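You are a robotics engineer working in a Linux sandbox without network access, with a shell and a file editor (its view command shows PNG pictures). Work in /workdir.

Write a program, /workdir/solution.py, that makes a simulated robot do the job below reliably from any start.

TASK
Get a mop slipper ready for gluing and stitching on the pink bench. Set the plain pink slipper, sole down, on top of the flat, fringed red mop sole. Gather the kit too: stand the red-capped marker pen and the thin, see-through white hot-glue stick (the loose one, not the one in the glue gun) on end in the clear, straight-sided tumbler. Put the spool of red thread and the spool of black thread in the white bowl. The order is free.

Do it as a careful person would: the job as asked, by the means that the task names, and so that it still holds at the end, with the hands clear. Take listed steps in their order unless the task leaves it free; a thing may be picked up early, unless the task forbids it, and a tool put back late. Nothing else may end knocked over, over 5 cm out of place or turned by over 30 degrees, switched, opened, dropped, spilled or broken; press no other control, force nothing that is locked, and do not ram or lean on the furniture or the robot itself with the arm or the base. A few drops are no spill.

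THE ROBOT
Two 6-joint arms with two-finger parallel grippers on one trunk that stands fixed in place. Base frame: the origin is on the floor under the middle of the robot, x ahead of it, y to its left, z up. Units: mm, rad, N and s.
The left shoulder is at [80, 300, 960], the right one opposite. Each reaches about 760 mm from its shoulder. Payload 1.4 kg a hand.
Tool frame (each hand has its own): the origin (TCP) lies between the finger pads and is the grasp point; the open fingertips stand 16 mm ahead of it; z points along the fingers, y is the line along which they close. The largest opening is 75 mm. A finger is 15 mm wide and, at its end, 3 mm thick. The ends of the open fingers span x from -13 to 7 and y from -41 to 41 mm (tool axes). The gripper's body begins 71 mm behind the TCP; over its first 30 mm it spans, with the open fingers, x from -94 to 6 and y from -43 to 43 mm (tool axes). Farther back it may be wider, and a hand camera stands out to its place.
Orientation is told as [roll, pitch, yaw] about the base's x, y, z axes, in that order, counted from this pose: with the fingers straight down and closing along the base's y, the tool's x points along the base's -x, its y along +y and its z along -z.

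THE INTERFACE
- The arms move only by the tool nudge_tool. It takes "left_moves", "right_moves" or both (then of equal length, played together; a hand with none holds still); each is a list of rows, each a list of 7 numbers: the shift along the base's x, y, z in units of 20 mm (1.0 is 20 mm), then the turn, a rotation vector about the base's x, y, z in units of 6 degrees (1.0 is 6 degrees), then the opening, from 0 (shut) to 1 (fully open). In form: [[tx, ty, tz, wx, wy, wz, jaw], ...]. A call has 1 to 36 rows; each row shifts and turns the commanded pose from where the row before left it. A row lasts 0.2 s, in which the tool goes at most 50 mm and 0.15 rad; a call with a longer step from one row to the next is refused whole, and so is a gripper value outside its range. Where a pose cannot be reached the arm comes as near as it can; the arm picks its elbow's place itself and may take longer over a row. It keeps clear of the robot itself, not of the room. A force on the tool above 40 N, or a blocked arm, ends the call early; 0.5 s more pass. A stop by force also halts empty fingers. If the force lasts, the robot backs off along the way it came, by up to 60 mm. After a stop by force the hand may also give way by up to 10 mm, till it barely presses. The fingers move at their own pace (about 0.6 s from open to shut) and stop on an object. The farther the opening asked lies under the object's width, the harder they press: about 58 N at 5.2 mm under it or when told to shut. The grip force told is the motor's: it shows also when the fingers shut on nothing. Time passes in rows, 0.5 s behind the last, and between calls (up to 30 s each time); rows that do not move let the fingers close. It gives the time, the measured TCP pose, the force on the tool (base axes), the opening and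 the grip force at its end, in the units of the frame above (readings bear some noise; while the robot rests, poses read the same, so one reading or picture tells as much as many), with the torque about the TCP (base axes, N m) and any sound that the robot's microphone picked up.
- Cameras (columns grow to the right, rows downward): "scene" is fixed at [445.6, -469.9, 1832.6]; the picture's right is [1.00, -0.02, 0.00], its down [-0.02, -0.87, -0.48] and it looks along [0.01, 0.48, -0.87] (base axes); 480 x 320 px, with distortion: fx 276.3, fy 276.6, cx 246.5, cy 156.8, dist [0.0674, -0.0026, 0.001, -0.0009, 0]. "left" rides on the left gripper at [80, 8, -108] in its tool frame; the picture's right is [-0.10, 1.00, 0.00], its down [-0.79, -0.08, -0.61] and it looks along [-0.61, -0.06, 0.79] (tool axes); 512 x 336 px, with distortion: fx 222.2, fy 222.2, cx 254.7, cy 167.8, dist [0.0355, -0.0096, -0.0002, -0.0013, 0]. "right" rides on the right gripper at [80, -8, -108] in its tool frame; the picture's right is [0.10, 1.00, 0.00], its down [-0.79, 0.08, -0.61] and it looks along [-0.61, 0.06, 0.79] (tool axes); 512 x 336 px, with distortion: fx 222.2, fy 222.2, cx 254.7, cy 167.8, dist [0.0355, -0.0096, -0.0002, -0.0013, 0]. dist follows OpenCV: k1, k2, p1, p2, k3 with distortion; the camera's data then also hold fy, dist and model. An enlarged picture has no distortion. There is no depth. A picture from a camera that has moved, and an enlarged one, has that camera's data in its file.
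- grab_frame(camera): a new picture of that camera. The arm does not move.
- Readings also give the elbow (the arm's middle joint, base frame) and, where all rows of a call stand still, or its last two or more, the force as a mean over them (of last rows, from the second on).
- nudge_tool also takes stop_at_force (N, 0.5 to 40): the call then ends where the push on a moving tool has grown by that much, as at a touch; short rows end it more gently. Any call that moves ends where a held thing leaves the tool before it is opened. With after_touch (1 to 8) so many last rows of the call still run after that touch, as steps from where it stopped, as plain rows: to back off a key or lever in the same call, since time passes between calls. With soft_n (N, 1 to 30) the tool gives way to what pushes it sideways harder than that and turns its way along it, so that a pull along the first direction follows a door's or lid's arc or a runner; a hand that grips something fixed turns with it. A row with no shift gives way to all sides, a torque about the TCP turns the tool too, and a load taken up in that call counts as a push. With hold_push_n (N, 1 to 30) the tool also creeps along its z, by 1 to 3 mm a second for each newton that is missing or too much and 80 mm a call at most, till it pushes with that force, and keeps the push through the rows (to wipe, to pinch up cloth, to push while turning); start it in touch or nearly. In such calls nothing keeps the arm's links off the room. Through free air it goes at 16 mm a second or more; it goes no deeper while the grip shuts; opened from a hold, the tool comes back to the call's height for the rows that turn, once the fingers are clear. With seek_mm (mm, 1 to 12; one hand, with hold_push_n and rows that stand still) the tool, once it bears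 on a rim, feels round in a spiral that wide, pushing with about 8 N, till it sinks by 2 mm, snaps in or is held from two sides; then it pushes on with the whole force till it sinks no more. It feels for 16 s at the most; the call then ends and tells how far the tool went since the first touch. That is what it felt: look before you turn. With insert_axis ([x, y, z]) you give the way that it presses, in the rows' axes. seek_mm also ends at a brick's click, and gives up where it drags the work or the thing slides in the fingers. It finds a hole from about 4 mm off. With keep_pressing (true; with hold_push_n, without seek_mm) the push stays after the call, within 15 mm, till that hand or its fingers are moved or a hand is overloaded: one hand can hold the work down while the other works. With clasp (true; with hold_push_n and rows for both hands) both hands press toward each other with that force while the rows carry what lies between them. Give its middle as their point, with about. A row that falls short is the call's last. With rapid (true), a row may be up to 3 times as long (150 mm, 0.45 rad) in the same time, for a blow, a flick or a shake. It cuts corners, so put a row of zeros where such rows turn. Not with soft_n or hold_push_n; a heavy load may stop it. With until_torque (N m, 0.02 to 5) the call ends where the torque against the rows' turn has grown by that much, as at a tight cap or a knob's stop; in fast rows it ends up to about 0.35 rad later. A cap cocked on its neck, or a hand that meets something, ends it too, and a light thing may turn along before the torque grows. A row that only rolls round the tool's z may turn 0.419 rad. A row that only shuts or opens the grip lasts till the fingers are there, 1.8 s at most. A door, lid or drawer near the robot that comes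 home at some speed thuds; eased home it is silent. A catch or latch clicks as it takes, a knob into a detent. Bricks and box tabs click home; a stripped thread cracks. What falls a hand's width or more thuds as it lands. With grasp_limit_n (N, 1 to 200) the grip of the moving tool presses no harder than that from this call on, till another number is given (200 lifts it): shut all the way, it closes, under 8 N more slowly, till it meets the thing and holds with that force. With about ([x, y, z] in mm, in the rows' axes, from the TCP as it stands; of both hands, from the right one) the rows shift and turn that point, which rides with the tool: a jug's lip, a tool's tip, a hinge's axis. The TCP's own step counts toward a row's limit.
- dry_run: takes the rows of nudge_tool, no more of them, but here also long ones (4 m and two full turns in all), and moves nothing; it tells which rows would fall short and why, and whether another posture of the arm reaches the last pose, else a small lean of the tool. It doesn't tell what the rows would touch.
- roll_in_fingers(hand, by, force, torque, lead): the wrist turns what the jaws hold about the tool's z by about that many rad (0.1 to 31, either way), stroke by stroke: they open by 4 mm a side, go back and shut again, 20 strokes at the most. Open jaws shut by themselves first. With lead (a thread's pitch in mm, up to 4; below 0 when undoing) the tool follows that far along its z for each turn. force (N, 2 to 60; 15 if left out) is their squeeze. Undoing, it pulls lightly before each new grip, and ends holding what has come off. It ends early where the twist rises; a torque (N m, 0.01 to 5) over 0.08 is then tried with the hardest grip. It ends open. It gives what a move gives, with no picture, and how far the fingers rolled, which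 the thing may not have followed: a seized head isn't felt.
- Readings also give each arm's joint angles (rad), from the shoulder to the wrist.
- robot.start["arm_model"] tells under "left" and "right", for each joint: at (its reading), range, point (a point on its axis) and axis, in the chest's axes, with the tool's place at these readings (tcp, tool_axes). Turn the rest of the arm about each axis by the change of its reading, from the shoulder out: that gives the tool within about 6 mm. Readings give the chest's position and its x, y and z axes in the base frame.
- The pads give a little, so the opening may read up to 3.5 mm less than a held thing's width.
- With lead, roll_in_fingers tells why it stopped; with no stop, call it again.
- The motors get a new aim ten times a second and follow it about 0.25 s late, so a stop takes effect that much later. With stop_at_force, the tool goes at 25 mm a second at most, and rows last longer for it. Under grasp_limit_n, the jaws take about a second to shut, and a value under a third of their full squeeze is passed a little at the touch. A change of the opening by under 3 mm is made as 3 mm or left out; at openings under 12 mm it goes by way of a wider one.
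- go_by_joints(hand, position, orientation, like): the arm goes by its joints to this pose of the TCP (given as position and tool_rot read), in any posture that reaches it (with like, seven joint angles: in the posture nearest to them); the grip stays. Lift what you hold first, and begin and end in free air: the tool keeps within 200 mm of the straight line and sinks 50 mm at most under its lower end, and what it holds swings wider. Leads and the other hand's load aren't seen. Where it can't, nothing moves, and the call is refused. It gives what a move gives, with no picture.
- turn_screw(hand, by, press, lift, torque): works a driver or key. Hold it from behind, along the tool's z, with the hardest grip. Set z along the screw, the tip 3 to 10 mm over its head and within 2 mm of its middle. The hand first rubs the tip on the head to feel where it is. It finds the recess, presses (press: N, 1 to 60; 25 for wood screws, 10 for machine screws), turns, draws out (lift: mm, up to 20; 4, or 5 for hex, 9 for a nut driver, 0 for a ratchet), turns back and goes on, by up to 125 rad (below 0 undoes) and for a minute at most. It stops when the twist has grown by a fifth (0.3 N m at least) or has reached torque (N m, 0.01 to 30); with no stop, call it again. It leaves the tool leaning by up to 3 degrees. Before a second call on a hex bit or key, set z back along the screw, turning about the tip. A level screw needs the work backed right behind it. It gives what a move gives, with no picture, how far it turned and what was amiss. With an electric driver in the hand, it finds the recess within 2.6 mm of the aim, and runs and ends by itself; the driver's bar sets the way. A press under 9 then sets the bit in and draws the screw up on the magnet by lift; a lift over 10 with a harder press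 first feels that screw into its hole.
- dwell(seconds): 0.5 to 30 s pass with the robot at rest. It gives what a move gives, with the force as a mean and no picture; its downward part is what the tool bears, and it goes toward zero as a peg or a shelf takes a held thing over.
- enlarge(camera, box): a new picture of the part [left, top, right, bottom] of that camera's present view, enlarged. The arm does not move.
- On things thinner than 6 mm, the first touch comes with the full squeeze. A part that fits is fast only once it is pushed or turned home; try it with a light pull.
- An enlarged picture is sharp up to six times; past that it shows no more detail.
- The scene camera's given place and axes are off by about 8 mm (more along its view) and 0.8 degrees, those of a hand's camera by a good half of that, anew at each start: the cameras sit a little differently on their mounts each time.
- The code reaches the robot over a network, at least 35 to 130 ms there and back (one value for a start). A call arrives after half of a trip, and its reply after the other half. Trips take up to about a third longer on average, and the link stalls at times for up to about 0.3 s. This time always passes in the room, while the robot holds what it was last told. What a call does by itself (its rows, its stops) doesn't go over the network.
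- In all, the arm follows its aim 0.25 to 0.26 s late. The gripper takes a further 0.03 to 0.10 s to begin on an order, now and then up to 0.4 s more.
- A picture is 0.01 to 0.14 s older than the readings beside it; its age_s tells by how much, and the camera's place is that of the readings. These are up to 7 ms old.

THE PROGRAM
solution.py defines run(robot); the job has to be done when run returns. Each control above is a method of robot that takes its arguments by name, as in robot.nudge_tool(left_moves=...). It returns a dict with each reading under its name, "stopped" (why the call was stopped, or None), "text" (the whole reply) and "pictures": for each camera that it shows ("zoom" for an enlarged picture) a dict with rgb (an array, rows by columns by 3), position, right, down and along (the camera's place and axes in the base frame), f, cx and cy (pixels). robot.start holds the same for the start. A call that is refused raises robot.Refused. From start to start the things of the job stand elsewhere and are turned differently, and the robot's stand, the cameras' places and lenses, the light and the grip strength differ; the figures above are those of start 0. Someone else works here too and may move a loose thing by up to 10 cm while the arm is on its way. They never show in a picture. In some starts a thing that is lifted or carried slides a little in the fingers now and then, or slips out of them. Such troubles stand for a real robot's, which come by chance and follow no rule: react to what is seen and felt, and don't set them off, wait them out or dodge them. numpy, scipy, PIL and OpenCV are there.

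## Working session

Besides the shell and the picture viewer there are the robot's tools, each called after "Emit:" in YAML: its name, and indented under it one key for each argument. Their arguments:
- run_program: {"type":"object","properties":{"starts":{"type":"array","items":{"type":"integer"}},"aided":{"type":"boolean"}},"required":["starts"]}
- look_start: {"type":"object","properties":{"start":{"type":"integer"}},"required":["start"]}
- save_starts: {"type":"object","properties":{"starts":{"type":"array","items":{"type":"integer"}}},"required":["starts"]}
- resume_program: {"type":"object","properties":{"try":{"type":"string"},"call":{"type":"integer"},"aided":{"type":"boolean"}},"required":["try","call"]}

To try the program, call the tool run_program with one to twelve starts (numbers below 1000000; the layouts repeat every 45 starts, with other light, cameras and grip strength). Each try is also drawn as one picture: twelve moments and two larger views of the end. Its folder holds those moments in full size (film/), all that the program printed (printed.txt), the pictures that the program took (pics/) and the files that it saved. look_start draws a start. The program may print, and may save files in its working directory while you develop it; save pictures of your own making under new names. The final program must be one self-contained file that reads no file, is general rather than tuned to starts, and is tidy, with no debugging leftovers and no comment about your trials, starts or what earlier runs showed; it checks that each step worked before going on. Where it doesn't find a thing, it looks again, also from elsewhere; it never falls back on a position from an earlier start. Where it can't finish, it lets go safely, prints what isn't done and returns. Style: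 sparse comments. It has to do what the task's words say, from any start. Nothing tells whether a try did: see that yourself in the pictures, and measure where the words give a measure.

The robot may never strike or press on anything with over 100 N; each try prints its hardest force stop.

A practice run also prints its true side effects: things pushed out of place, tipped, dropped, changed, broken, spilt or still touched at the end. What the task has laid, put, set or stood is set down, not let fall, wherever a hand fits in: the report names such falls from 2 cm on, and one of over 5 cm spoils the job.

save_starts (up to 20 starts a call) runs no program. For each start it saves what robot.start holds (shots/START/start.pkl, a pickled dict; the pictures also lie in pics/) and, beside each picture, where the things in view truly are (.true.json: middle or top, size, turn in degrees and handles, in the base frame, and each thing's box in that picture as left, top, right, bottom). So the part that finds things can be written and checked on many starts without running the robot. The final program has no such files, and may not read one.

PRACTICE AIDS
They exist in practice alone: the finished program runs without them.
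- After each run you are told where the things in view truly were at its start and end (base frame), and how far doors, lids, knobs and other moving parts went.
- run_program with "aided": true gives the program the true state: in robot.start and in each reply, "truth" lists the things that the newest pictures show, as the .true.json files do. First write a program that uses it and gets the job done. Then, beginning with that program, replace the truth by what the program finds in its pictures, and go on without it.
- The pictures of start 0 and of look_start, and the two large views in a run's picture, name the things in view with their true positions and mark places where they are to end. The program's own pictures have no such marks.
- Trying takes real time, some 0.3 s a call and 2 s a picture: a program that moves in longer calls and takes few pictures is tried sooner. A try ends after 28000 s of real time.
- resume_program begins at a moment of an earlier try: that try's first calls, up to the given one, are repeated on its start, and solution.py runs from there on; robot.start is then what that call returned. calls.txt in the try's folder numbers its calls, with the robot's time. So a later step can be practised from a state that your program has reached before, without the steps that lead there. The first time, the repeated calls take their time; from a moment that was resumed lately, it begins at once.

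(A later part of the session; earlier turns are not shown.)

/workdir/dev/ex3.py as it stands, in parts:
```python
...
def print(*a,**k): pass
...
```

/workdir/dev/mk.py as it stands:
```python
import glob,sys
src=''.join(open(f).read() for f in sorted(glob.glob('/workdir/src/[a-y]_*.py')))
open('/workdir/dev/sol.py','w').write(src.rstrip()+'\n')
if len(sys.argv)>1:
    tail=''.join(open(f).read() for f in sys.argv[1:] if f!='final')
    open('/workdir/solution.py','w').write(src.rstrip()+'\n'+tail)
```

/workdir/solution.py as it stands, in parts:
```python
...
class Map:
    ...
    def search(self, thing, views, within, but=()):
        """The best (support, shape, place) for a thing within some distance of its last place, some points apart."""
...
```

```bash
cd /workdir/dev; python3 mk.py final; cp ../solution.py ../solution_034.py.bak; rm -rf ../src_bak6; cp -r ../src ../src_bak6; python3 s.py 034 | cut -c1-200; python3 - <<'E'
import re,glob
for f in sorted(glob.glob('/workdir/runs/034*/notes.txt')):
    cur=None; T=[]
    for l in open(f):
        m=re.search(r'choose +-> \[\w+,([a-z ]+),',l)
        if m: cur=m[1]
        m=re.search(r' (travel|go) .*TRUE.*foot (\d+) tilt (\d+)',l)
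        if m and cur=='slipper': T.append('%s/%s'%(m[3],m[2]))
    print(f.split('/')[3][9:],*T)
E
```

```text
034_start2034  OK  | sl  4/  -2/0 sp 23/ 0 sp 20/ 0 ma 12/90/9 gl 19/87/8 | t390 cpu 183  ['stopped in row 6 (right hand): the held '] 
034_start4070  OK  | sl  7/ 179/0 sp 18/ 0 sp 21/ 0 ma  7/90/9 gl 20/84/8 | t340 cpu 210   
034_start4077  OK  | sl  2/  -1/0 sp 20/ 0 sp 14/ 0 ma 10/90/9 gl? | t358 cpu 193   
034_start4081  OK  | sl  3/-179/0 sp 17/ 0 sp 26/18 ma  9/90/9 gl 12/72/7 | t345 cpu 167   
034_start4084  OK  | sl 10/-180/0 sp 17/ 0 sp 21/ 0 ma 14/90/9 gl 17/78/8 | t424 cpu 329   
034_start4085  OK  | sl  2/  -6/0 sp 16/ 0 sp 17/ 0 ma  9/90/9 gl? | t385 cpu 174  ['the slipper has moved'] 
034_start4086  OK  | sl  8/   0/0 sp 18/ 0 sp 15/ 0 ma  7/90/9 gl 12/75/7 | t338 cpu 151   
034_start4087  OK  | sl  7/-180/0 sp 20/ 0 sp 12/ 0 ma 10/89/9 gl? | t341 cpu 188   
034_start4088  OK  | sl  6/  -1/0 sp 16/ 0 sp 20/ 0 ma 10/90/9 gl 14/75/8 | t348 cpu 179   
034_start4090  OK  | sl  3/   0/0 sp 14/ 0 sp 21/ 0 ma 10/78/7 gl? | t326 cpu 158   
2034 5/824 8/886 8/888 2/830 1/815
4070 1/842 4/882 6/891 1/830 1/816
4077 2/828 6/891 6/890 2/829 2/814
4081 1/839 2/894 1/899 1/830 1/823
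4084 2/833 1/894 2/902 1/832 1/815
4085 3/826 16/887 16/888 8/823 8/815
4086 5/822 8/884 8/885 5/825 4/812
4087 2/830 5/891 6/891 1/835 2/814
4088 2/828 3/890 4/894 1/835 1/815
4090 2/826 3/887 2/897 2/828 2/820
```

```bash
cd /workdir/dev; python3 mk.py tail.py
```

```text
(no output)
```

Emit:
run_program:
  starts: [4091,4092,4093,4094,4096,4099,4102,4105,4108,4110,4114,4115]
  aided: true

```text
start 4091: the program ran to its end; ended at 360 s after 183 calls; force stops 1, the hardest at 40 N; side effects: none; picture: runs/035_start4091/film.png
truly, at the start (base frame, mm): thread spool middle [707.0, -217.0, 821.0], turned -164.0 degrees; white bowl middle [598.0, -18.0, 831.0], turned -21.0 degrees; thread spool middle [511.0, -237.0, 821.0], turned -44.0 degrees; glue stick middle [463.0, -215.0, 803.0], turned -80.0 degrees; tumbler middle [600.0, -207.0, 855.0], turned 22.0 degrees; marker pen middle [502.0, -357.0, 809.0], turned 86.0 degrees; right-foot plain slipper middle [582.0, 149.0, 834.0], turned 1.0 degrees; mop sole middle [630.0, 391.0, 808.0], turned 0.0 degrees; mending drawer middle [670.0, -283.0, 673.0], slid to 0.0 (shut 0.0, open 340.0); craft drawer middle [670.0, 250.0, 673.0], slid to 0.0 (shut 0.0, open 340.0)
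truly, at the end (base frame, mm): thread spool middle [586.0, -38.0, 831.0], turned -173.0 degrees; white bowl middle [598.0, -18.0, 831.0], turned -21.0 degrees; thread spool middle [618.0, -6.0, 828.0], turned -14.0 degrees; tumbler middle [600.0, -207.0, 855.0], turned 22.0 degrees; marker pen middle [595.0, -198.0, 877.0], turned 62.0 degrees; right-foot plain slipper middle [628.0, 390.0, 850.0], turned 0.0 degrees; mop sole middle [633.0, 389.0, 808.0], turned 0.0 degrees
truly, parts that move: mending drawer slides from 0 (shut) to 340 (open) mm: 0 at the start, 0 to 0 on the way, 0 at the end; craft drawer slides from 0 (shut) to 340 (open) mm: 0 at the start, 0 to 0 on the way, 0 at the end; glue gun trigger slides from 0 (shut) to 14 (open) mm: -0 at the start, -0 to -0 on the way, -0 at the end; glue gun switch slides from 0 (shut) to 12 (open) mm: 0 at the start, 0 to 0 on the way, 0 at the end; loaded glue stick slides from 0 (shut) to 80 (open) mm: 0 at the start, 0 to 0 on the way, 0 at the end

start 4092: the program ran to its end; ended at 349 s after 189 calls; force stops 0; side effects: none; picture: runs/035_start4092/film.png
truly, at the start (base frame, mm): thread spool middle [690.0, -290.0, 821.0], turned -94.0 degrees; white bowl middle [645.0, -121.0, 831.0], turned -178.0 degrees; thread spool middle [584.0, -245.0, 821.0], turned -165.0 degrees; glue stick middle [490.0, -210.0, 803.0], turned 90.0 degrees; tumbler middle [660.0, -420.0, 855.0], turned 153.0 degrees; marker pen middle [544.0, -407.0, 809.0], turned 48.0 degrees; right-foot plain slipper middle [719.0, 105.0, 834.0], turned -6.0 degrees; mop sole middle [715.0, 274.0, 808.0], turned 4.0 degrees; mending drawer middle [670.0, -333.0, 673.0], slid to 0.0 (shut 0.0, open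 340.0); craft drawer middle [670.0, 200.0, 673.0], slid to 0.0 (shut 0.0, open 340.0)
truly, at the end (base frame, mm): thread spool middle [659.0, -116.0, 828.0], turned -78.0 degrees; white bowl middle [645.0, -121.0, 831.0], turned -178.0 degrees; thread spool middle [632.0, -126.0, 828.0], turned -153.0 degrees; tumbler middle [660.0, -420.0, 855.0], turned 153.0 degrees; marker pen middle [658.0, -408.0, 877.0], turned -65.0 degrees; right-foot plain slipper middle [714.0, 275.0, 850.0], turned 6.0 degrees; mop sole middle [715.0, 274.0, 808.0], turned 4.0 degrees
truly, parts that move: mending drawer slides from 0 (shut) to 340 (open) mm: 0 at the start, 0 to 0 on the way, 0 at the end; craft drawer slides from 0 (shut) to 340 (open) mm: 0 at the start, 0 to 0 on the way, 0 at the end; glue gun trigger slides from 0 (shut) to 14 (open) mm: -0 at the start, -0 to -0 on the way, -0 at the end; glue gun switch slides from 0 (shut) to 12 (open) mm: 0 at the start, 0 to 0 on the way, 0 at the end; loaded glue stick slides from 0 (shut) to 80 (open) mm: 0 at the start, 0 to 0 on the way, 0 at the end

start 4093: the program ran to its end; ended at 329 s after 177 calls; force stops 0; side effects: none; picture: runs/035_start4093/film.png
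truly, at the start (base frame, mm): thread spool middle [717.0, -204.0, 821.0], turned -179.0 degrees; white bowl middle [645.0, -62.0, 831.0], turned 28.0 degrees; thread spool middle [466.0, -289.0, 821.0], turned -92.0 degrees; glue stick middle [490.0, -210.0, 803.0], turned 90.0 degrees; tumbler middle [715.0, -318.0, 855.0], turned -133.0 degrees; marker pen middle [527.0, -324.0, 809.0], turned 97.0 degrees; right-foot plain slipper middle [591.0, 108.0, 834.0], turned 179.0 degrees; mop sole middle [565.0, 409.0, 808.0], turned 106.0 degrees; mending drawer middle [670.0, -333.0, 673.0], slid to 0.0 (shut 0.0, open 340.0); craft drawer middle [670.0, 200.0, 673.0], slid to 0.0 (shut 0.0, open 340.0)
truly, at the end (base frame, mm): thread spool middle [659.0, -56.0, 828.0], turned -165.0 degrees; white bowl middle [645.0, -62.0, 831.0], turned 28.0 degrees; thread spool middle [632.0, -68.0, 828.0], turned -71.0 degrees; tumbler middle [715.0, -318.0, 855.0], turned -133.0 degrees; marker pen middle [705.0, -308.0, 877.0], turned 10.0 degrees; right-foot plain slipper middle [558.0, 408.0, 850.0], turned 107.0 degrees; mop sole middle [565.0, 409.0, 808.0], turned 106.0 degrees
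truly, parts that move: mending drawer slides from 0 (shut) to 340 (open) mm: 0 at the start, 0 to 0 on the way, 0 at the end; craft drawer slides from 0 (shut) to 340 (open) mm: 0 at the start, 0 to 0 on the way, 0 at the end; glue gun trigger slides from 0 (shut) to 14 (open) mm: -0 at the start, -0 to -0 on the way, -0 at the end; loaded glue stick slides from 0 (shut) to 80 (open) mm: 0 at the start, 0 to 0 on the way, 0 at the end

start 4094: the program ran to its end; ended at 351 s after 184 calls; force stops 0; side effects: none; picture: runs/035_start4094/film.png
truly, at the start (base frame, mm): thread spool middle [607.0, -127.0, 821.0], turned 94.0 degrees; white bowl middle [626.0, -5.0, 831.0], turned 90.0 degrees; thread spool middle [507.0, -222.0, 821.0], turned 117.0 degrees; glue stick middle [463.0, -196.0, 803.0], turned 82.0 degrees; tumbler middle [627.0, -213.0, 855.0], turned -85.0 degrees; marker pen middle [513.0, -373.0, 809.0], turned 49.0 degrees; right-foot plain slipper middle [629.0, 159.0, 834.0], turned 3.0 degrees; mop sole middle [704.0, 354.0, 808.0], turned 169.0 degrees; mending drawer middle [670.0, -283.0, 673.0], slid to 0.0 (shut 0.0, open 340.0); craft drawer middle [670.0, 250.0, 673.0], slid to 0.0 (shut 0.0, open 340.0)
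truly, at the end (base frame, mm): thread spool middle [645.0, 3.0, 828.0], turned 124.0 degrees; white bowl middle [626.0, -5.0, 831.0], turned 90.0 degrees; thread spool middle [614.0, -15.0, 828.0], turned 148.0 degrees; tumbler middle [627.0, -213.0, 855.0], turned -85.0 degrees; marker pen middle [620.0, -209.0, 877.0], turned -22.0 degrees; right-foot plain slipper middle [700.0, 356.0, 850.0], turned -11.0 degrees; mop sole middle [704.0, 354.0, 808.0], turned 169.0 degrees
truly, parts that move: mending drawer slides from 0 (shut) to 340 (open) mm: 0 at the start, 0 to 0 on the way, 0 at the end; craft drawer slides from 0 (shut) to 340 (open) mm: 0 at the start, 0 to 0 on the way, 0 at the end; glue gun trigger slides from 0 (shut) to 14 (open) mm: -0 at the start, -0 to -0 on the way, -0 at the end

start 4096: the program ran to its end; ended at 354 s after 187 calls; force stops 0; side effects: none; picture: runs/035_start4096/film.png
truly, at the start (base frame, mm): thread spool middle [730.0, -237.0, 821.0], turned -134.0 degrees; white bowl middle [583.0, -58.0, 831.0], turned -86.0 degrees; thread spool middle [619.0, -237.0, 821.0], turned -105.0 degrees; glue stick middle [523.0, -211.0, 803.0], turned 150.0 degrees; tumbler middle [624.0, -368.0, 855.0], turned -164.0 degrees; marker pen middle [508.0, -399.0, 809.0], turned 127.0 degrees; right-foot plain slipper middle [600.0, 111.0, 834.0], turned 0.0 degrees; mop sole middle [681.0, 343.0, 808.0], turned -162.0 degrees; mending drawer middle [670.0, -333.0, 673.0], slid to 0.0 (shut 0.0, open 340.0); craft drawer middle [670.0, 200.0, 673.0], slid to 0.0 (shut 0.0, open 340.0)
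truly, at the end (base frame, mm): thread spool middle [602.0, -50.0, 828.0], turned -134.0 degrees; white bowl middle [583.0, -58.0, 831.0], turned -87.0 degrees; thread spool middle [581.0, -71.0, 828.0], turned -49.0 degrees; tumbler middle [624.0, -368.0, 855.0], turned -164.0 degrees; marker pen middle [626.0, -353.0, 877.0], turned 5.0 degrees; right-foot plain slipper middle [677.0, 342.0, 850.0], turned 18.0 degrees; mop sole middle [681.0, 343.0, 808.0], turned -163.0 degrees
truly, parts that move: mending drawer slides from 0 (shut) to 340 (open) mm: 0 at the start, 0 to 0 on the way, 0 at the end; craft drawer slides from 0 (shut) to 340 (open) mm: 0 at the start, 0 to 0 on the way, 0 at the end; glue gun trigger slides from 0 (shut) to 14 (open) mm: -0 at the start, -0 to -0 on the way, -0 at the end; glue gun switch slides from 0 (shut) to 12 (open) mm: 0 at the start, 0 to 0 on the way, 0 at the end; loaded glue stick slides from 0 (shut) to 80 (open) mm: 0 at the start, 0 to 0 on the way, 0 at the end

start 4099: the program ran to its end; ended at 342 s after 179 calls; force stops 0; side effects: none; picture: runs/035_start4099/film.png
truly, at the start (base frame, mm): thread spool middle [767.0, -121.0, 821.0], turned 149.0 degrees; white bowl middle [630.0, 0.0, 831.0], turned 166.0 degrees; thread spool middle [560.0, -135.0, 821.0], turned -133.0 degrees; glue stick middle [504.0, -206.0, 803.0], turned 180.0 degrees; tumbler middle [638.0, -196.0, 855.0], turned 169.0 degrees; marker pen middle [645.0, -320.0, 809.0], turned 0.0 degrees; right-foot plain slipper middle [600.0, 161.0, 834.0], turned 0.0 degrees; mop sole middle [637.0, 417.0, 808.0], turned -170.0 degrees; mending drawer middle [670.0, -283.0, 673.0], slid to 0.0 (shut 0.0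, open 340.0); craft drawer middle [670.0, 250.0, 673.0], slid to 0.0 (shut 0.0, open 340.0)
truly, at the end (base frame, mm): thread spool middle [620.0, -18.0, 828.0], turned -179.0 degrees; white bowl middle [630.0, 0.0, 831.0], turned 165.0 degrees; thread spool middle [649.0, 9.0, 828.0], turned -114.0 degrees; glue stick middle [627.0, -200.0, 852.0], turned 120.0 degrees; tumbler middle [638.0, -196.0, 855.0], turned 169.0 degrees; marker pen middle [636.0, -195.0, 877.0], turned 1.0 degrees; right-foot plain slipper middle [631.0, 414.0, 850.0], turned 8.0 degrees; mop sole middle [637.0, 417.0, 808.0], turned -170.0 degrees
truly, parts that move: mending drawer slides from 0 (shut) to 340 (open) mm: 0 at the start, 0 to 0 on the way, 0 at the end; craft drawer slides from 0 (shut) to 340 (open) mm: 0 at the start, 0 to 0 on the way, 0 at the end; glue gun trigger slides from 0 (shut) to 14 (open) mm: -0 at the start, -0 to -0 on the way, -0 at the end; glue gun switch slides from 0 (shut) to 12 (open) mm: 0 at the start, 0 to 0 on the way, 0 at the end

start 4102: the program ran to its end; ended at 399 s after 222 calls; force stops 1, the hardest at 40 N; side effects: none; picture: runs/035_start4102/film.png
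truly, at the start (base frame, mm): thread spool middle [711.0, 0.0, 821.0], turned -50.0 degrees; white bowl middle [562.0, 42.0, 831.0], turned -93.0 degrees; thread spool middle [626.0, -176.0, 821.0], turned 39.0 degrees; glue stick middle [538.0, -98.0, 803.0], turned 138.0 degrees; tumbler middle [545.0, -228.0, 855.0], turned 60.0 degrees; marker pen middle [500.0, -337.0, 809.0], turned 152.0 degrees; right-foot plain slipper middle [614.0, 215.0, 834.0], turned 3.0 degrees; mop sole middle [583.0, 484.0, 808.0], turned -179.0 degrees; craft drawer middle [670.0, 300.0, 673.0], slid to 0.0 (shut 0.0, open 340.0); mending drawer middle [670.0, -233.0, 673.0], slid to 0.0 (shut 0.0, open 340.0)
truly, at the end (base frame, mm): thread spool middle [584.0, 39.0, 828.0], turned -40.0 degrees; white bowl middle [562.0, 42.0, 831.0], turned -93.0 degrees; thread spool middle [542.0, 40.0, 828.0], turned 84.0 degrees; tumbler middle [545.0, -228.0, 855.0], turned 60.0 degrees; marker pen middle [558.0, -222.0, 876.0], turned 169.0 degrees; right-foot plain slipper middle [585.0, 479.0, 850.0], turned 1.0 degrees; mop sole middle [584.0, 484.0, 808.0], turned -179.0 degrees
truly, parts that move: craft drawer slides from 0 (shut) to 340 (open) mm: 0 at the start, 0 to 0 on the way, 0 at the end; mending drawer slides from 0 (shut) to 340 (open) mm: 0 at the start, 0 to 0 on the way, 0 at the end; glue gun trigger slides from 0 (shut) to 14 (open) mm: -0 at the start, -0 to -0 on the way, -0 at the end; loaded glue stick slides from 0 (shut) to 80 (open) mm: 0 at the start, 0 to 0 on the way, 0 at the end; glue gun switch slides from 0 (shut) to 12 (open) mm: 0 at the start, 0 to 0 on the way, 0 at the end

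start 4105: the program ran to its end; ended at 329 s after 182 calls; force stops 0; side effects: none; picture: runs/035_start4105/film.png
truly, at the start (base frame, mm): thread spool middle [690.0, -223.0, 821.0], turned 80.0 degrees; white bowl middle [573.0, -51.0, 831.0], turned 6.0 degrees; thread spool middle [717.0, -123.0, 821.0], turned 129.0 degrees; glue stick middle [564.0, -224.0, 803.0], turned -160.0 degrees; tumbler middle [602.0, -347.0, 855.0], turned -55.0 degrees; marker pen middle [587.0, -479.0, 809.0], turned 56.0 degrees; right-foot plain slipper middle [650.0, 111.0, 834.0], turned 0.0 degrees; mop sole middle [652.0, 367.0, 808.0], turned -11.0 degrees; mending drawer middle [720.0, -333.0, 673.0], slid to 0.0 (shut 0.0, open 340.0); craft drawer middle [720.0, 200.0, 673.0], slid to 0.0 (shut 0.0, open 340.0)
truly, at the end (base frame, mm): thread spool middle [588.0, -45.0, 828.0], turned 99.0 degrees; white bowl middle [573.0, -51.0, 831.0], turned 6.0 degrees; thread spool middle [553.0, -44.0, 828.0], turned 90.0 degrees; glue stick middle [612.0, -340.0, 856.0], turned -127.0 degrees; tumbler middle [602.0, -347.0, 855.0], turned -55.0 degrees; marker pen middle [594.0, -343.0, 876.0], turned -11.0 degrees; right-foot plain slipper middle [652.0, 365.0, 850.0], turned -12.0 degrees; mop sole middle [652.0, 367.0, 808.0], turned -11.0 degrees
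truly, parts that move: mending drawer slides from 0 (shut) to 340 (open) mm: 0 at the start, 0 to 0 on the way, 0 at the end; craft drawer slides from 0 (shut) to 340 (open) mm: 0 at the start, 0 to 0 on the way, 0 at the end; glue gun trigger slides from 0 (shut) to 14 (open) mm: -0 at the start, -0 to -0 on the way, -0 at the end; loaded glue stick slides from 0 (shut) to 80 (open) mm: 0 at the start, 0 to 0 on the way, 0 at the end; glue gun switch slides from 0 (shut) to 12 (open) mm: 0 at the start, 0 to 0 on the way, 0 at the end

start 4108: the program ran to its end; ended at 361 s after 185 calls; force stops 0; side effects: none; picture: runs/035_start4108/film.png
truly, at the start (base frame, mm): thread spool middle [681.0, -102.0, 821.0], turned -164.0 degrees; white bowl middle [520.0, 0.0, 831.0], turned 161.0 degrees; thread spool middle [638.0, -165.0, 821.0], turned -73.0 degrees; glue stick middle [531.0, -269.0, 803.0], turned -117.0 degrees; tumbler middle [674.0, -308.0, 855.0], turned 3.0 degrees; marker pen middle [546.0, -399.0, 809.0], turned 28.0 degrees; right-foot plain slipper middle [600.0, 161.0, 834.0], turned 0.0 degrees; mop sole middle [586.0, 398.0, 808.0], turned -159.0 degrees; mending drawer middle [670.0, -283.0, 673.0], slid to 0.0 (shut 0.0, open 340.0); craft drawer middle [670.0, 250.0, 673.0], slid to 0.0 (shut 0.0, open 340.0)
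truly, at the end (base frame, mm): thread spool middle [536.0, 7.0, 828.0], turned -149.0 degrees; white bowl middle [520.0, 0.0, 831.0], turned 161.0 degrees; thread spool middle [508.0, -8.0, 832.0], turned -46.0 degrees; tumbler middle [674.0, -308.0, 855.0], turned 3.0 degrees; marker pen middle [674.0, -316.0, 876.0], turned 51.0 degrees; right-foot plain slipper middle [589.0, 400.0, 850.0], turned 20.0 degrees; mop sole middle [589.0, 399.0, 808.0], turned -160.0 degrees
truly, parts that move: mending drawer slides from 0 (shut) to 340 (open) mm: 0 at the start, 0 to 0 on the way, 0 at the end; craft drawer slides from 0 (shut) to 340 (open) mm: 0 at the start, 0 to 0 on the way, 0 at the end; glue gun trigger slides from 0 (shut) to 14 (open) mm: -0 at the start, -0 to -0 on the way, -0 at the end; glue gun switch slides from 0 (shut) to 12 (open) mm: 0 at the start, 0 to 0 on the way, 0 at the end; loaded glue stick slides from 0 (shut) to 80 (open) mm: 0 at the start, 0 to 0 on the way, 0 at the end

start 4110: the program ran to its end; ended at 340 s after 181 calls; force stops 0; side effects: none; picture: runs/035_start4110/film.png
truly, at the start (base frame, mm): thread spool middle [580.0, -217.0, 821.0], turned 37.0 degrees; white bowl middle [557.0, -17.0, 831.0], turned 92.0 degrees; thread spool middle [693.0, -146.0, 821.0], turned 117.0 degrees; glue stick middle [482.0, -205.0, 803.0], turned 108.0 degrees; tumbler middle [628.0, -365.0, 855.0], turned -103.0 degrees; marker pen middle [506.0, -373.0, 809.0], turned -113.0 degrees; right-foot plain slipper middle [647.0, 168.0, 834.0], turned 8.0 degrees; mop sole middle [762.0, 360.0, 808.0], turned 2.0 degrees; mending drawer middle [670.0, -283.0, 673.0], slid to 0.0 (shut 0.0, open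 340.0); craft drawer middle [670.0, 250.0, 673.0], slid to 0.0 (shut 0.0, open 340.0)
truly, at the end (base frame, mm): thread spool middle [562.0, -1.0, 828.0], turned 57.0 degrees; white bowl middle [557.0, -17.0, 831.0], turned 92.0 degrees; thread spool middle [552.0, -37.0, 828.0], turned -179.0 degrees; tumbler middle [628.0, -365.0, 855.0], turned -102.0 degrees; marker pen middle [627.0, -353.0, 877.0], turned 6.0 degrees; right-foot plain slipper middle [763.0, 362.0, 850.0], turned 4.0 degrees; mop sole middle [762.0, 359.0, 808.0], turned 2.0 degrees
truly, parts that move: mending drawer slides from 0 (shut) to 340 (open) mm: 0 at the start, 0 to 0 on the way, 0 at the end; craft drawer slides from 0 (shut) to 340 (open) mm: 0 at the start, 0 to 0 on the way, 0 at the end; glue gun trigger slides from 0 (shut) to 14 (open) mm: -0 at the start, -0 to -0 on the way, -0 at the end; loaded glue stick slides from 0 (shut) to 80 (open) mm: 0 at the start, 0 to 0 on the way, 0 at the end; glue gun switch slides from 0 (shut) to 12 (open) mm: 0 at the start, 0 to 0 on the way, 0 at the end

start 4114: the program ran to its end; ended at 768 s after 383 calls; force stops 0; side effects: tumbler was pushed out of place; picture: runs/035_start4114/film.png
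truly, at the start (base frame, mm): thread spool middle [726.0, -212.0, 821.0], turned 29.0 degrees; white bowl middle [530.0, -37.0, 831.0], turned 162.0 degrees; thread spool middle [656.0, -68.0, 821.0], turned -70.0 degrees; glue stick middle [544.0, -188.0, 803.0], turned 1.0 degrees; tumbler middle [697.0, -353.0, 855.0], turned 30.0 degrees; marker pen middle [516.0, -289.0, 809.0], turned 129.0 degrees; right-foot plain slipper middle [659.0, 132.0, 834.0], turned -5.0 degrees; mop sole middle [676.0, 380.0, 808.0], turned -160.0 degrees; mending drawer middle [670.0, -283.0, 673.0], slid to 0.0 (shut 0.0, open 340.0); craft drawer middle [670.0, 250.0, 673.0], slid to 0.0 (shut 0.0, open 340.0)
truly, at the end (base frame, mm): thread spool middle [521.0, -39.0, 821.0], turned 121.0 degrees; white bowl middle [534.0, -35.0, 831.0], turned 163.0 degrees; thread spool middle [548.0, -19.0, 821.0], turned -131.0 degrees; glue stick middle [544.0, -188.0, 803.0], turned 1.0 degrees; tumbler middle [728.0, -342.0, 861.0], turned 32.0 degrees; marker pen middle [514.0, -235.0, 813.0], turned -120.0 degrees; right-foot plain slipper middle [660.0, 147.0, 834.0], turned -10.0 degrees; mop sole middle [676.0, 380.0, 808.0], turned -160.0 degrees
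truly, parts that move: mending drawer slides from 0 (shut) to 340 (open) mm: 0 at the start, 0 to 0 on the way, 0 at the end; craft drawer slides from 0 (shut) to 340 (open) mm: 0 at the start, 0 to 0 on the way, 0 at the end; glue gun trigger slides from 0 (shut) to 14 (open) mm: -0 at the start, -0 to -0 on the way, -0 at the end; glue gun switch slides from 0 (shut) to 12 (open) mm: 0 at the start, 0 to 0 on the way, 0 at the end; loaded glue stick slides from 0 (shut) to 80 (open) mm: 0 at the start, 0 to 0 on the way, 0 at the end
Not done: the slipper is not in its place (mop sole).
Not done: the glue stick is not in its place (tumbler).
Not done: the marker is not in its place (tumbler).

start 4115: the program ran to its end; ended at 342 s after 190 calls; force stops 0; side effects: none; picture: runs/035_start4115/film.png
truly, at the start (base frame, mm): thread spool middle [659.0, -106.0, 821.0], turned -153.0 degrees; white bowl middle [533.0, -42.0, 831.0], turned -87.0 degrees; thread spool middle [679.0, -275.0, 821.0], turned 37.0 degrees; glue stick middle [486.0, -177.0, 803.0], turned 167.0 degrees; tumbler middle [555.0, -260.0, 855.0], turned 114.0 degrees; marker pen middle [612.0, -386.0, 809.0], turned 164.0 degrees; right-foot plain slipper middle [636.0, 164.0, 834.0], turned 3.0 degrees; mop sole middle [644.0, 382.0, 808.0], turned 177.0 degrees; mending drawer middle [670.0, -333.0, 673.0], slid to 0.0 (shut 0.0, open 340.0); craft drawer middle [670.0, 200.0, 673.0], slid to 0.0 (shut 0.0, open 340.0)
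truly, at the end (base frame, mm): thread spool middle [549.0, -35.0, 828.0], turned -163.0 degrees; white bowl middle [533.0, -42.0, 831.0], turned -87.0 degrees; thread spool middle [514.0, -53.0, 828.0], turned 18.0 degrees; glue stick middle [555.0, -282.0, 858.0], turned -104.0 degrees; tumbler middle [555.0, -260.0, 855.0], turned 114.0 degrees; marker pen middle [553.0, -254.0, 877.0], turned -51.0 degrees; right-foot plain slipper middle [643.0, 380.0, 850.0], turned -4.0 degrees; mop sole middle [644.0, 382.0, 808.0], turned 177.0 degrees
truly, parts that move: mending drawer slides from 0 (shut) to 340 (open) mm: 0 at the start, 0 to 0 on the way, 0 at the end; craft drawer slides from 0 (shut) to 340 (open) mm: 0 at the start, 0 to 0 on the way, 0 at the end; glue gun trigger slides from 0 (shut) to 14 (open) mm: -0 at the start, -0 to -0 on the way, -0 at the end; glue gun switch slides from 0 (shut) to 12 (open) mm: 0 at the start, 0 to 0 on the way, 0 at the end; loaded glue stick slides from 0 (shut) to 80 (open) mm: 0 at the start, 0 to 0 on the way, 0 at the end
```

```bash
cd /workdir; ls runs | tail -15; cd dev; python3 s.py 035; grep -c . ../runs/035_start4114/notes.txt; head -c 9000 ../runs/035_start4114/notes.txt
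```

```text
034_start4087
034_start4088
034_start4090
035_start4091
035_start4092
035_start4093
035_start4094
035_start4096
035_start4099
035_start4102
035_start4105
035_start4108
035_start4110
035_start4114
035_start4115
035_start4091  OK  | sl  5/   0/0 sp 23/11 sp 23/ 0 ma 10/90/9 gl? | t353 cpu 163  ['stopped in row 4 (left hand): the force '] 
035_start4092  OK  | sl  1/   2/0 sp 15/ 0 sp 14/ 0 ma 12/90/9 gl? | t342 cpu 142   
035_start4093  OK  | sl  7/   1/0 sp 15/ 0 sp 14/ 0 ma 14/90/9 gl? | t322 cpu 147   
035_start4094  OK  | sl  4/-180/0 sp 21/ 0 sp 16/ 0 ma  8/90/9 gl? | t344 cpu 158   
035_start4096  OK  | sl  4/-179/0 sp 21/ 0 sp 13/ 0 ma 15/90/9 gl? | t346 cpu 150   
035_start4099  OK  | sl  7/ 178/0 sp 21/ 0 sp 21/ 0 ma  2/97/8 gl 12/119/7 | t337 cpu 155   
035_start4102  OK  | sl  5/-180/0 sp 22/ 0 sp 20/ 0 ma 14/74/8 gl? | t391 cpu 150  ['stopped in row 2 (left hand): the force '] 
035_start4105  OK  | sl  2/  -1/0 sp 16/ 0 sp 21/ 0 ma  9/90/9 gl 12/79/7 | t321 cpu 155   
035_start4108  OK  | sl  1/-180/0 sp 17/ 0 sp 14/39 ma  8/90/9 gl? | t354 cpu 185  ['the slipper has moved'] 
035_start4110  OK  | sl  3/   2/0 sp 17/ 0 sp 21/ 0 ma 12/90/9 gl? | t333 cpu 145   
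035_start4114  BAD slipper,marker pen,glue stick | sl 234/ 150/0 sp 14/90 sp 21/90 ma 239/4/-1 gl 240/1/0 | t768 cpu 373  ['the black spool is not where it was', 'something is in the way', 'something is in the way', 'something is in the way', 'something is in the way', 'something is in the way', 'something is in the way', 'something is in the way', 'the tumbler is not to be seen', 'the tumbler is not to be seen'] Not done: the slipper is not in its place (mop sole).; Not done: the glue stick is not in 
035_start4115  OK  | sl  2/ 179/0 sp 17/ 0 sp 22/ 0 ma  6/90/9 gl 22/83/8 | t335 cpu 133   
650
  2 go [[335.6 303.  967.8],30] ->  err [-2.6  0.  -1.9] F [0.9, -0.7, -2.1] gap 74.9 n=None 
  3 travel [left,[235. 300. 975.]] ->  err [ 1.6 -0.7  0.1] gap 74.9 
  4 go [[ 336.5 -299.6  964.3],30] ->  err [-3.8 -0.2 -2.7] F [0.1, -1.4, -1.8] gap 74.9 n=None 
  5 travel [right,[ 235. -300.  975.]] ->  err [1.  0.4 1.8] gap 74.9 
 14 search [mop sole,inf] -> [0.90,S,[691.2 413.1 800. ]] 
 14 search [bowl,inf] -> [0.74,S,[556.6  10.7 800. ]] 
 14 search [slipper,inf] -> [0.77,S,[682.6 173.4 800. ]] 
 14 search [marker,inf] -> [0.84,lying,[ 543.9 -235.1  800. ]] 
 14 search [red spool,inf] -> [0.94,S,[ 749.1 -159.3  800. ]] 
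 14 search [black spool,inf] -> [0.83,S,[679.5 -21.9 800. ]] 
 14 search [tumbler,inf] -> [0.44,S,[ 721.7 -294.1  800. ]] 
 14 search [glue stick,inf] -> [0.91,lying,[ 570.9 -139.2  800. ]] 
 14 fuse [scene] -> bowl:[1.00,0.31] marke:[0.91,1.00] red s:[0.97,1.00] tumbl:[0.62,1.00] glue :[0.95,0.81] 
 14 fuse [scene] -> bowl:[1.00,1.00] slipp:[0.99,0.40] marke:[0.93,1.00] red s:[0.99,1.00] black:[0.92,1.00] tumbl:[0.73,1.00] glue :[0.98,0.74] 
 14 fuse [scene] -> mop s:[0.99,0.32] bowl:[1.00,1.00] slipp:[0.90,1.00] marke:[0.96,0.36] red s:[0.99,1.00] black:[0.93,1.00] glue :[0.98,0.76] 
 14 fuse [scene] -> mop s:[0.97,1.00] slipp:[0.91,1.00] 
 14 fuse [scene] -> bowl:[1.00,0.35] marke:[0.95,1.00] red s:[0.99,1.00] tumbl:[0.76,1.00] glue :[0.96,0.81] 
 14 fuse [scene] -> bowl:[1.00,1.00] slipp:[1.00,0.47] marke:[0.95,1.00] red s:[0.99,1.00] black:[0.92,1.00] tumbl:[0.76,1.00] glue :[0.97,0.79] 
 14 fuse [scene] -> mop s:[1.00,0.35] bowl:[1.00,1.00] slipp:[0.91,1.00] marke:[0.97,0.21] red s:[0.99,1.00] black:[0.93,1.00] glue :[0.98,0.74] 
 14 fuse [scene] -> mop s:[0.97,1.00] slipp:[0.90,1.00] 
 15 travel [left,[400. 250. 995.]] ->  err [-0.8  0.5 -0.6] gap 74.9 
 17 travel [left,[480. 170. 990.]] ->  err [ 1.2 -1.   1.4] gap 74.9 
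 19 travel [left,[490. 360. 990.]] ->  err [-0.6  1.  -2.1] gap 74.9 
 21 travel [left,[515. 250. 995.]] ->  err [-1.1  0.3  0.4] gap 74.9 
 22 fuse_fingertips [74.90] ->  [-6.9  0.4 10.1]
 22 fuse [left] -> mop s:[0.35,0.49] bowl:[0.69,0.74] slipp:[0.78,0.93] red s:[0.06,0.67] glue :[0.39,0.43] 
 22 fuse [left] -> mop s:[0.46,0.77] bowl:[0.12,0.63] slipp:[0.28,1.00] red s:[0.90,1.00] black:[0.28,0.77] glue :[-0.05,0.33] 
 22 fuse [left] -> mop s:[0.58,0.94] bowl:[0.83,0.54] slipp:[0.54,0.64] black:[0.22,0.36] 
 22 fuse [left] -> mop s:[0.45,0.73] bowl:[0.43,0.52] slipp:[0.60,0.79] red s:[0.02,1.00] black:[0.42,0.86] 
 22 search [mop sole,140] -> [0.65,S,[670.9 412.9 800. ]] 
 22 fuse [left] -> mop s:[0.91,0.64] bowl:[0.74,0.74] slipp:[0.79,0.93] red s:[0.09,0.62] glue :[0.36,0.43] 
 22 fuse [left] -> mop s:[0.65,0.86] bowl:[0.32,0.62] slipp:[0.35,1.00] red s:[0.93,1.00] black:[0.32,0.73] glue :[0.30,0.31] 
 22 fuse [left] -> mop s:[0.92,0.96] bowl:[0.93,0.54] slipp:[0.57,0.64] black:[0.14,0.45] 
 22 fuse [left] -> mop s:[0.80,0.72] bowl:[0.80,0.49] slipp:[0.63,0.79] red s:[0.17,1.00] black:[0.46,0.91] 
 22 search [red spool,140] -> [0.40,S,[ 749.9 -145.3  800. ]] 
 22 search [black spool,140] -> [0.55,S,[680.6 -24.1 800. ]] 
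 22 search [glue stick,140] -> [0.53,lying,[459.8 -86.6 800. ]] 
 22 search [glue stick,inf] -> [0.76,lying,[691.1 103.8 800. ]] 
 23 travel [left,[235. 300. 975.]] ->  err [-0.4  0.6 -0. ] gap 74.9 
 24 travel [right,[ 400. -250.  995.]] ->  err [ 0.   0.1 -0.4] gap 74.9 
 26 travel [right,[ 480. -170.  990.]] ->  err [0.8 0.7 1.1] gap 74.9 
 28 travel [right,[ 490. -360.  990.]] ->  err [ 0.7  0.1 -2. ] gap 74.9 
 30 travel [right,[ 515. -250.  995.]] ->  err [-0.9 -0.6  1.3] gap 74.9 
 31 fuse_fingertips [74.90] ->  [-0.6 -3.   1.6]
 31 fuse [right] -> bowl:[0.79,0.38] slipp:[0.03,0.39] marke:[0.16,1.00] red s:[0.24,1.00] 
 31 fuse [right] -> mop s:[-0.04,0.41] bowl:[0.50,0.61] slipp:[0.03,0.74] marke:[-0.17,0.98] red s:[0.44,1.00] black:[0.96,0.91] glue :[-0.02,0.45] 
 31 fuse [right] -> bowl:[0.76,0.43] slipp:[-0.08,0.17] marke:[0.01,1.00] red s:[0.45,0.73] black:[0.98,0.18] 
 31 fuse [right] -> mop s:[0.16,0.27] bowl:[0.84,0.60] slipp:[0.18,0.77] marke:[0.91,0.82] red s:[0.98,1.00] black:[0.76,1.00] 
 31 search [mop sole,140] -> [0.00,None,None] 
 31 search [slipper,140] -> [0.32,S,[694.4 194.  800. ]] 
 31 search [marker,140] -> [0.37,lying,[ 534.  -275.6  800. ]] 
 31 search [glue stick,140] -> [0.29,lying,[649.7  83.1 800. ]] 
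 31 search [mop sole,280] -> [0.14,S,[780.5 146.4 800. ]] 
 31 search [slipper,280] -> [0.32,S,[694.4 194.  800. ]] 
 31 search [marker,280] -> [0.37,lying,[ 534.  -275.6  800. ]] 
 32 travel [right,[ 235. -300.  975.]] ->  err [0.3 0.3 0.5] gap 74.9 
 33 survey [] ->  
    left [ 0.6  0.  -0.  -2.9 -2.1 -0.3  1.6  1.  -0.6] [-0.4  1.1 -0.5 -6.7  0.5 10.1]
    right [ 0.7  0.1 -0.  -5.3 -1.4  0.8  1.6  2.  -0.7] [-0.4  1.  -0.6 -2.7 -2.1  1.1]
    bowl [546.3 -14.1   0. ] red s [ 745.4 -183.3    0. ] black [674.8 -39.6   0. ] tumbl [ 718.3 -323.2    0. ] glue  [691.1 103.8 173.2]
 41 fuse [scene] -> bowl:[1.00,0.42] red s:[0.99,1.00] tumbl:[0.76,1.00] 
 41 fuse [scene] -> bowl:[1.00,1.00] red s:[0.99,1.00] black:[0.78,1.00] tumbl:[0.76,1.00] glue :[0.36,1.00] 
 41 fuse [scene] -> bowl:[1.00,1.00] red s:[1.00,1.00] black:[0.82,1.00] glue :[0.28,1.00] 
 41 fuse [scene] -> glue :[0.35,1.00] 
 41 fuse [scene] -> bowl:[1.00,0.44] red s:[0.99,1.00] black:[1.00,0.18] tumbl:[0.77,1.00] 
 41 fuse [scene] -> bowl:[1.00,1.00] red s:[0.99,1.00] black:[0.83,1.00] tumbl:[0.76,1.00] glue :[0.33,1.00] 
 41 fuse [scene] -> bowl:[1.00,1.00] red s:[1.00,0.68] black:[0.87,1.00] glue :[0.37,1.00] 
 41 fuse [scene] -> glue :[0.22,0.88] 
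 41 search [glue stick,140] -> [0.79,lying,[715.7 194.5 800. ]] 
 41 fuse [scene] -> bowl:[1.00,0.42] red s:[1.00,1.00] tumbl:[0.77,1.00] 
 41 fuse [scene] -> bowl:[1.00,1.00] red s:[0.99,1.00] black:[0.87,1.00] tumbl:[0.77,1.00] 
 41 fuse [scene] -> bowl:[1.00,1.00] red s:[1.00,1.00] black:[0.87,1.00] glue :[0.80,1.00] 
 41 fuse [scene] -> glue :[0.83,1.00] 
 41 fuse [scene] -> bowl:[1.00,0.44] red s:[0.99,1.00] black:[1.00,0.18] tumbl:[0.77,1.00] 
 41 fuse [scene] -> bowl:[1.00,1.00] red s:[0.99,1.00] black:[0.88,1.00] tumbl:[0.77,1.00] 
 41 fuse [scene] -> bowl:[1.00,1.00] red s:[1.00,0.68] black:[0.90,1.00] glue :[0.81,1.00] 
 41 fuse [scene] -> glue :[0.83,1.00] 
 41 search [mop sole,280] -> [0.94,S,[686.6 406.9 800. ]] 
 41 search [slipper,280] -> [0.89,S,[672.7 158.2 800. ]] 
 41 search [marker,280] -> [0.92,lying,[ 535.4 -264.7  800. ]] 
 41 look_around [] ->  
 41 find [mop sole] ->  
 41 taking [left,slipper,False] -> Move(c2.7 p[653.8 159.4 849.8] pitch40 gap75) 
 41 choose  -> [left,slipper,direct] 
 41 taking [left,slipper,False] -> Move(c2.7 p[653.8 159.4 849.8] pitch40 gap75) 
 42 travel [left,[653.8 159.4 919.8]] ->  err [0. 1. 3.] gap 74.9 
 44 fuse [left] -> mop s:[0.43,0.28] slipp:[0.89,0.65] black:[0.53,0.41] 
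 44 fuse [scene] -> mop s:[1.00,0.46] bowl:[1.00,0.18] slipp:[0.79,0.89] red s:[1.00,0.59] glue :[0.69,0.17] 
 44 search [slipper,25] -> [0.67,S,[672.5 157.1 800. ]] 
 44 look [left,slipper] ->  
 44 taking [left,slipper,False] -> Move(c5.9 p[653.3 157.1 849.8] pitch40 gap75) 
 45 go [[653.3 157.1 919.8]] ->  err [-0.7 -1.1 -3. ] F [-11.6, 3.7, -1.9] gap 74.9 n=2 
 45 approach [left,slipper,f,70] -> Move(c5.9 p[653.3 157.1 849.8] pitch40 gap75) 
 47 go [[653.3 157.1 889.3]] ->  err [-0.8 -0.7  0.5] F [0.3, -1.1, 1.0] gap 74.9 n=2 
 49 fuse [left] -> mop s:[0.64,0.23] slipp:[0.42,0.60] black:[0.14,0.50] 
 49 fuse [scene] -> mop s:[1.00,0.43] bowl:[1.00,0.15] slipp:[0.82,0.89] red s:[1.00,0.64] 
 49 search [slipper,140] -> [0.53,S,[672.5 156.8 800. ]] 
 49 search [black spool,140] -> [0.34,S,[ 742.2 -157.3  800. ]] 
 49 SETBACK in look the black spool is not where it was
 50 travel [left,[235. 300. 975.]] ->  err [-0.3  0.  -0.5] gap 74.9 
 50 withdraw [left] ->  
 52 fuse [scene] -> mop s:[0.96,1.00] slipp:[0.89,0.76] 
 52 fuse [scene] -> mop s:[1.00,0.44] bowl:[1.00,1.00] slipp:[0.92,1.00] red s:[1.00,0.59] black:[0.88,1.00] 
 52 search [slipper,25] -> [0.83,S,[672.6 156.7 800. ]] 
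 52 in_place [slipper,scene] -> False 
 52 taking [left,slipper,False] -> Move(c2.7 p[653.6 157.7 849.8] pitch40 gap75) 
 52 choose  -> [left,slipper,direct] 
 52 taking [left,slipper,False] -> Move(c2.7 p[653.6 157.7 849.8] pitch40 gap75) 
 53 travel [left,[653.6 157.7 919.8]] ->  err [-0.3  1.7  3.3] gap 74.9 
 55 fuse [left] -> mop s:[0.56,0.27] slipp:[0.72,0.65] black:[0.59,0.45] 
 55 fuse [scene] -> mop s:[1.00,0.44] bowl:[1.00,0.19] slipp:[0.85,0.89] red s:[1.00,0.59] 
 55 search [slipper,25] -> [0.72,S,[672.4 156.5 800. ]] 
 55 look [left,slipper] ->  
 55 taking [left,slipper,False] -> Move(c5.7 p[653.6 157.6 849.8] pitch40 gap75) 
 57 go [[653.6 157.6 919.8]] ->  err [ 1.3 -0.8 -2.5] F [7.6, -1.6, 1.7] gap 74.9 n=2 
 57 approach [left,slipper,f,70] -> Move(c5.7 p[653.6 157.6 849.8] pitch40 gap75) 
 58 go [[653.6 157.6 889.3]] ->  err [-1.4 -0.9  0.6] F [4.8, -1.0, -0.7] gap 74.9 n=2 
 60 fuse [left] -> mop s:[
```

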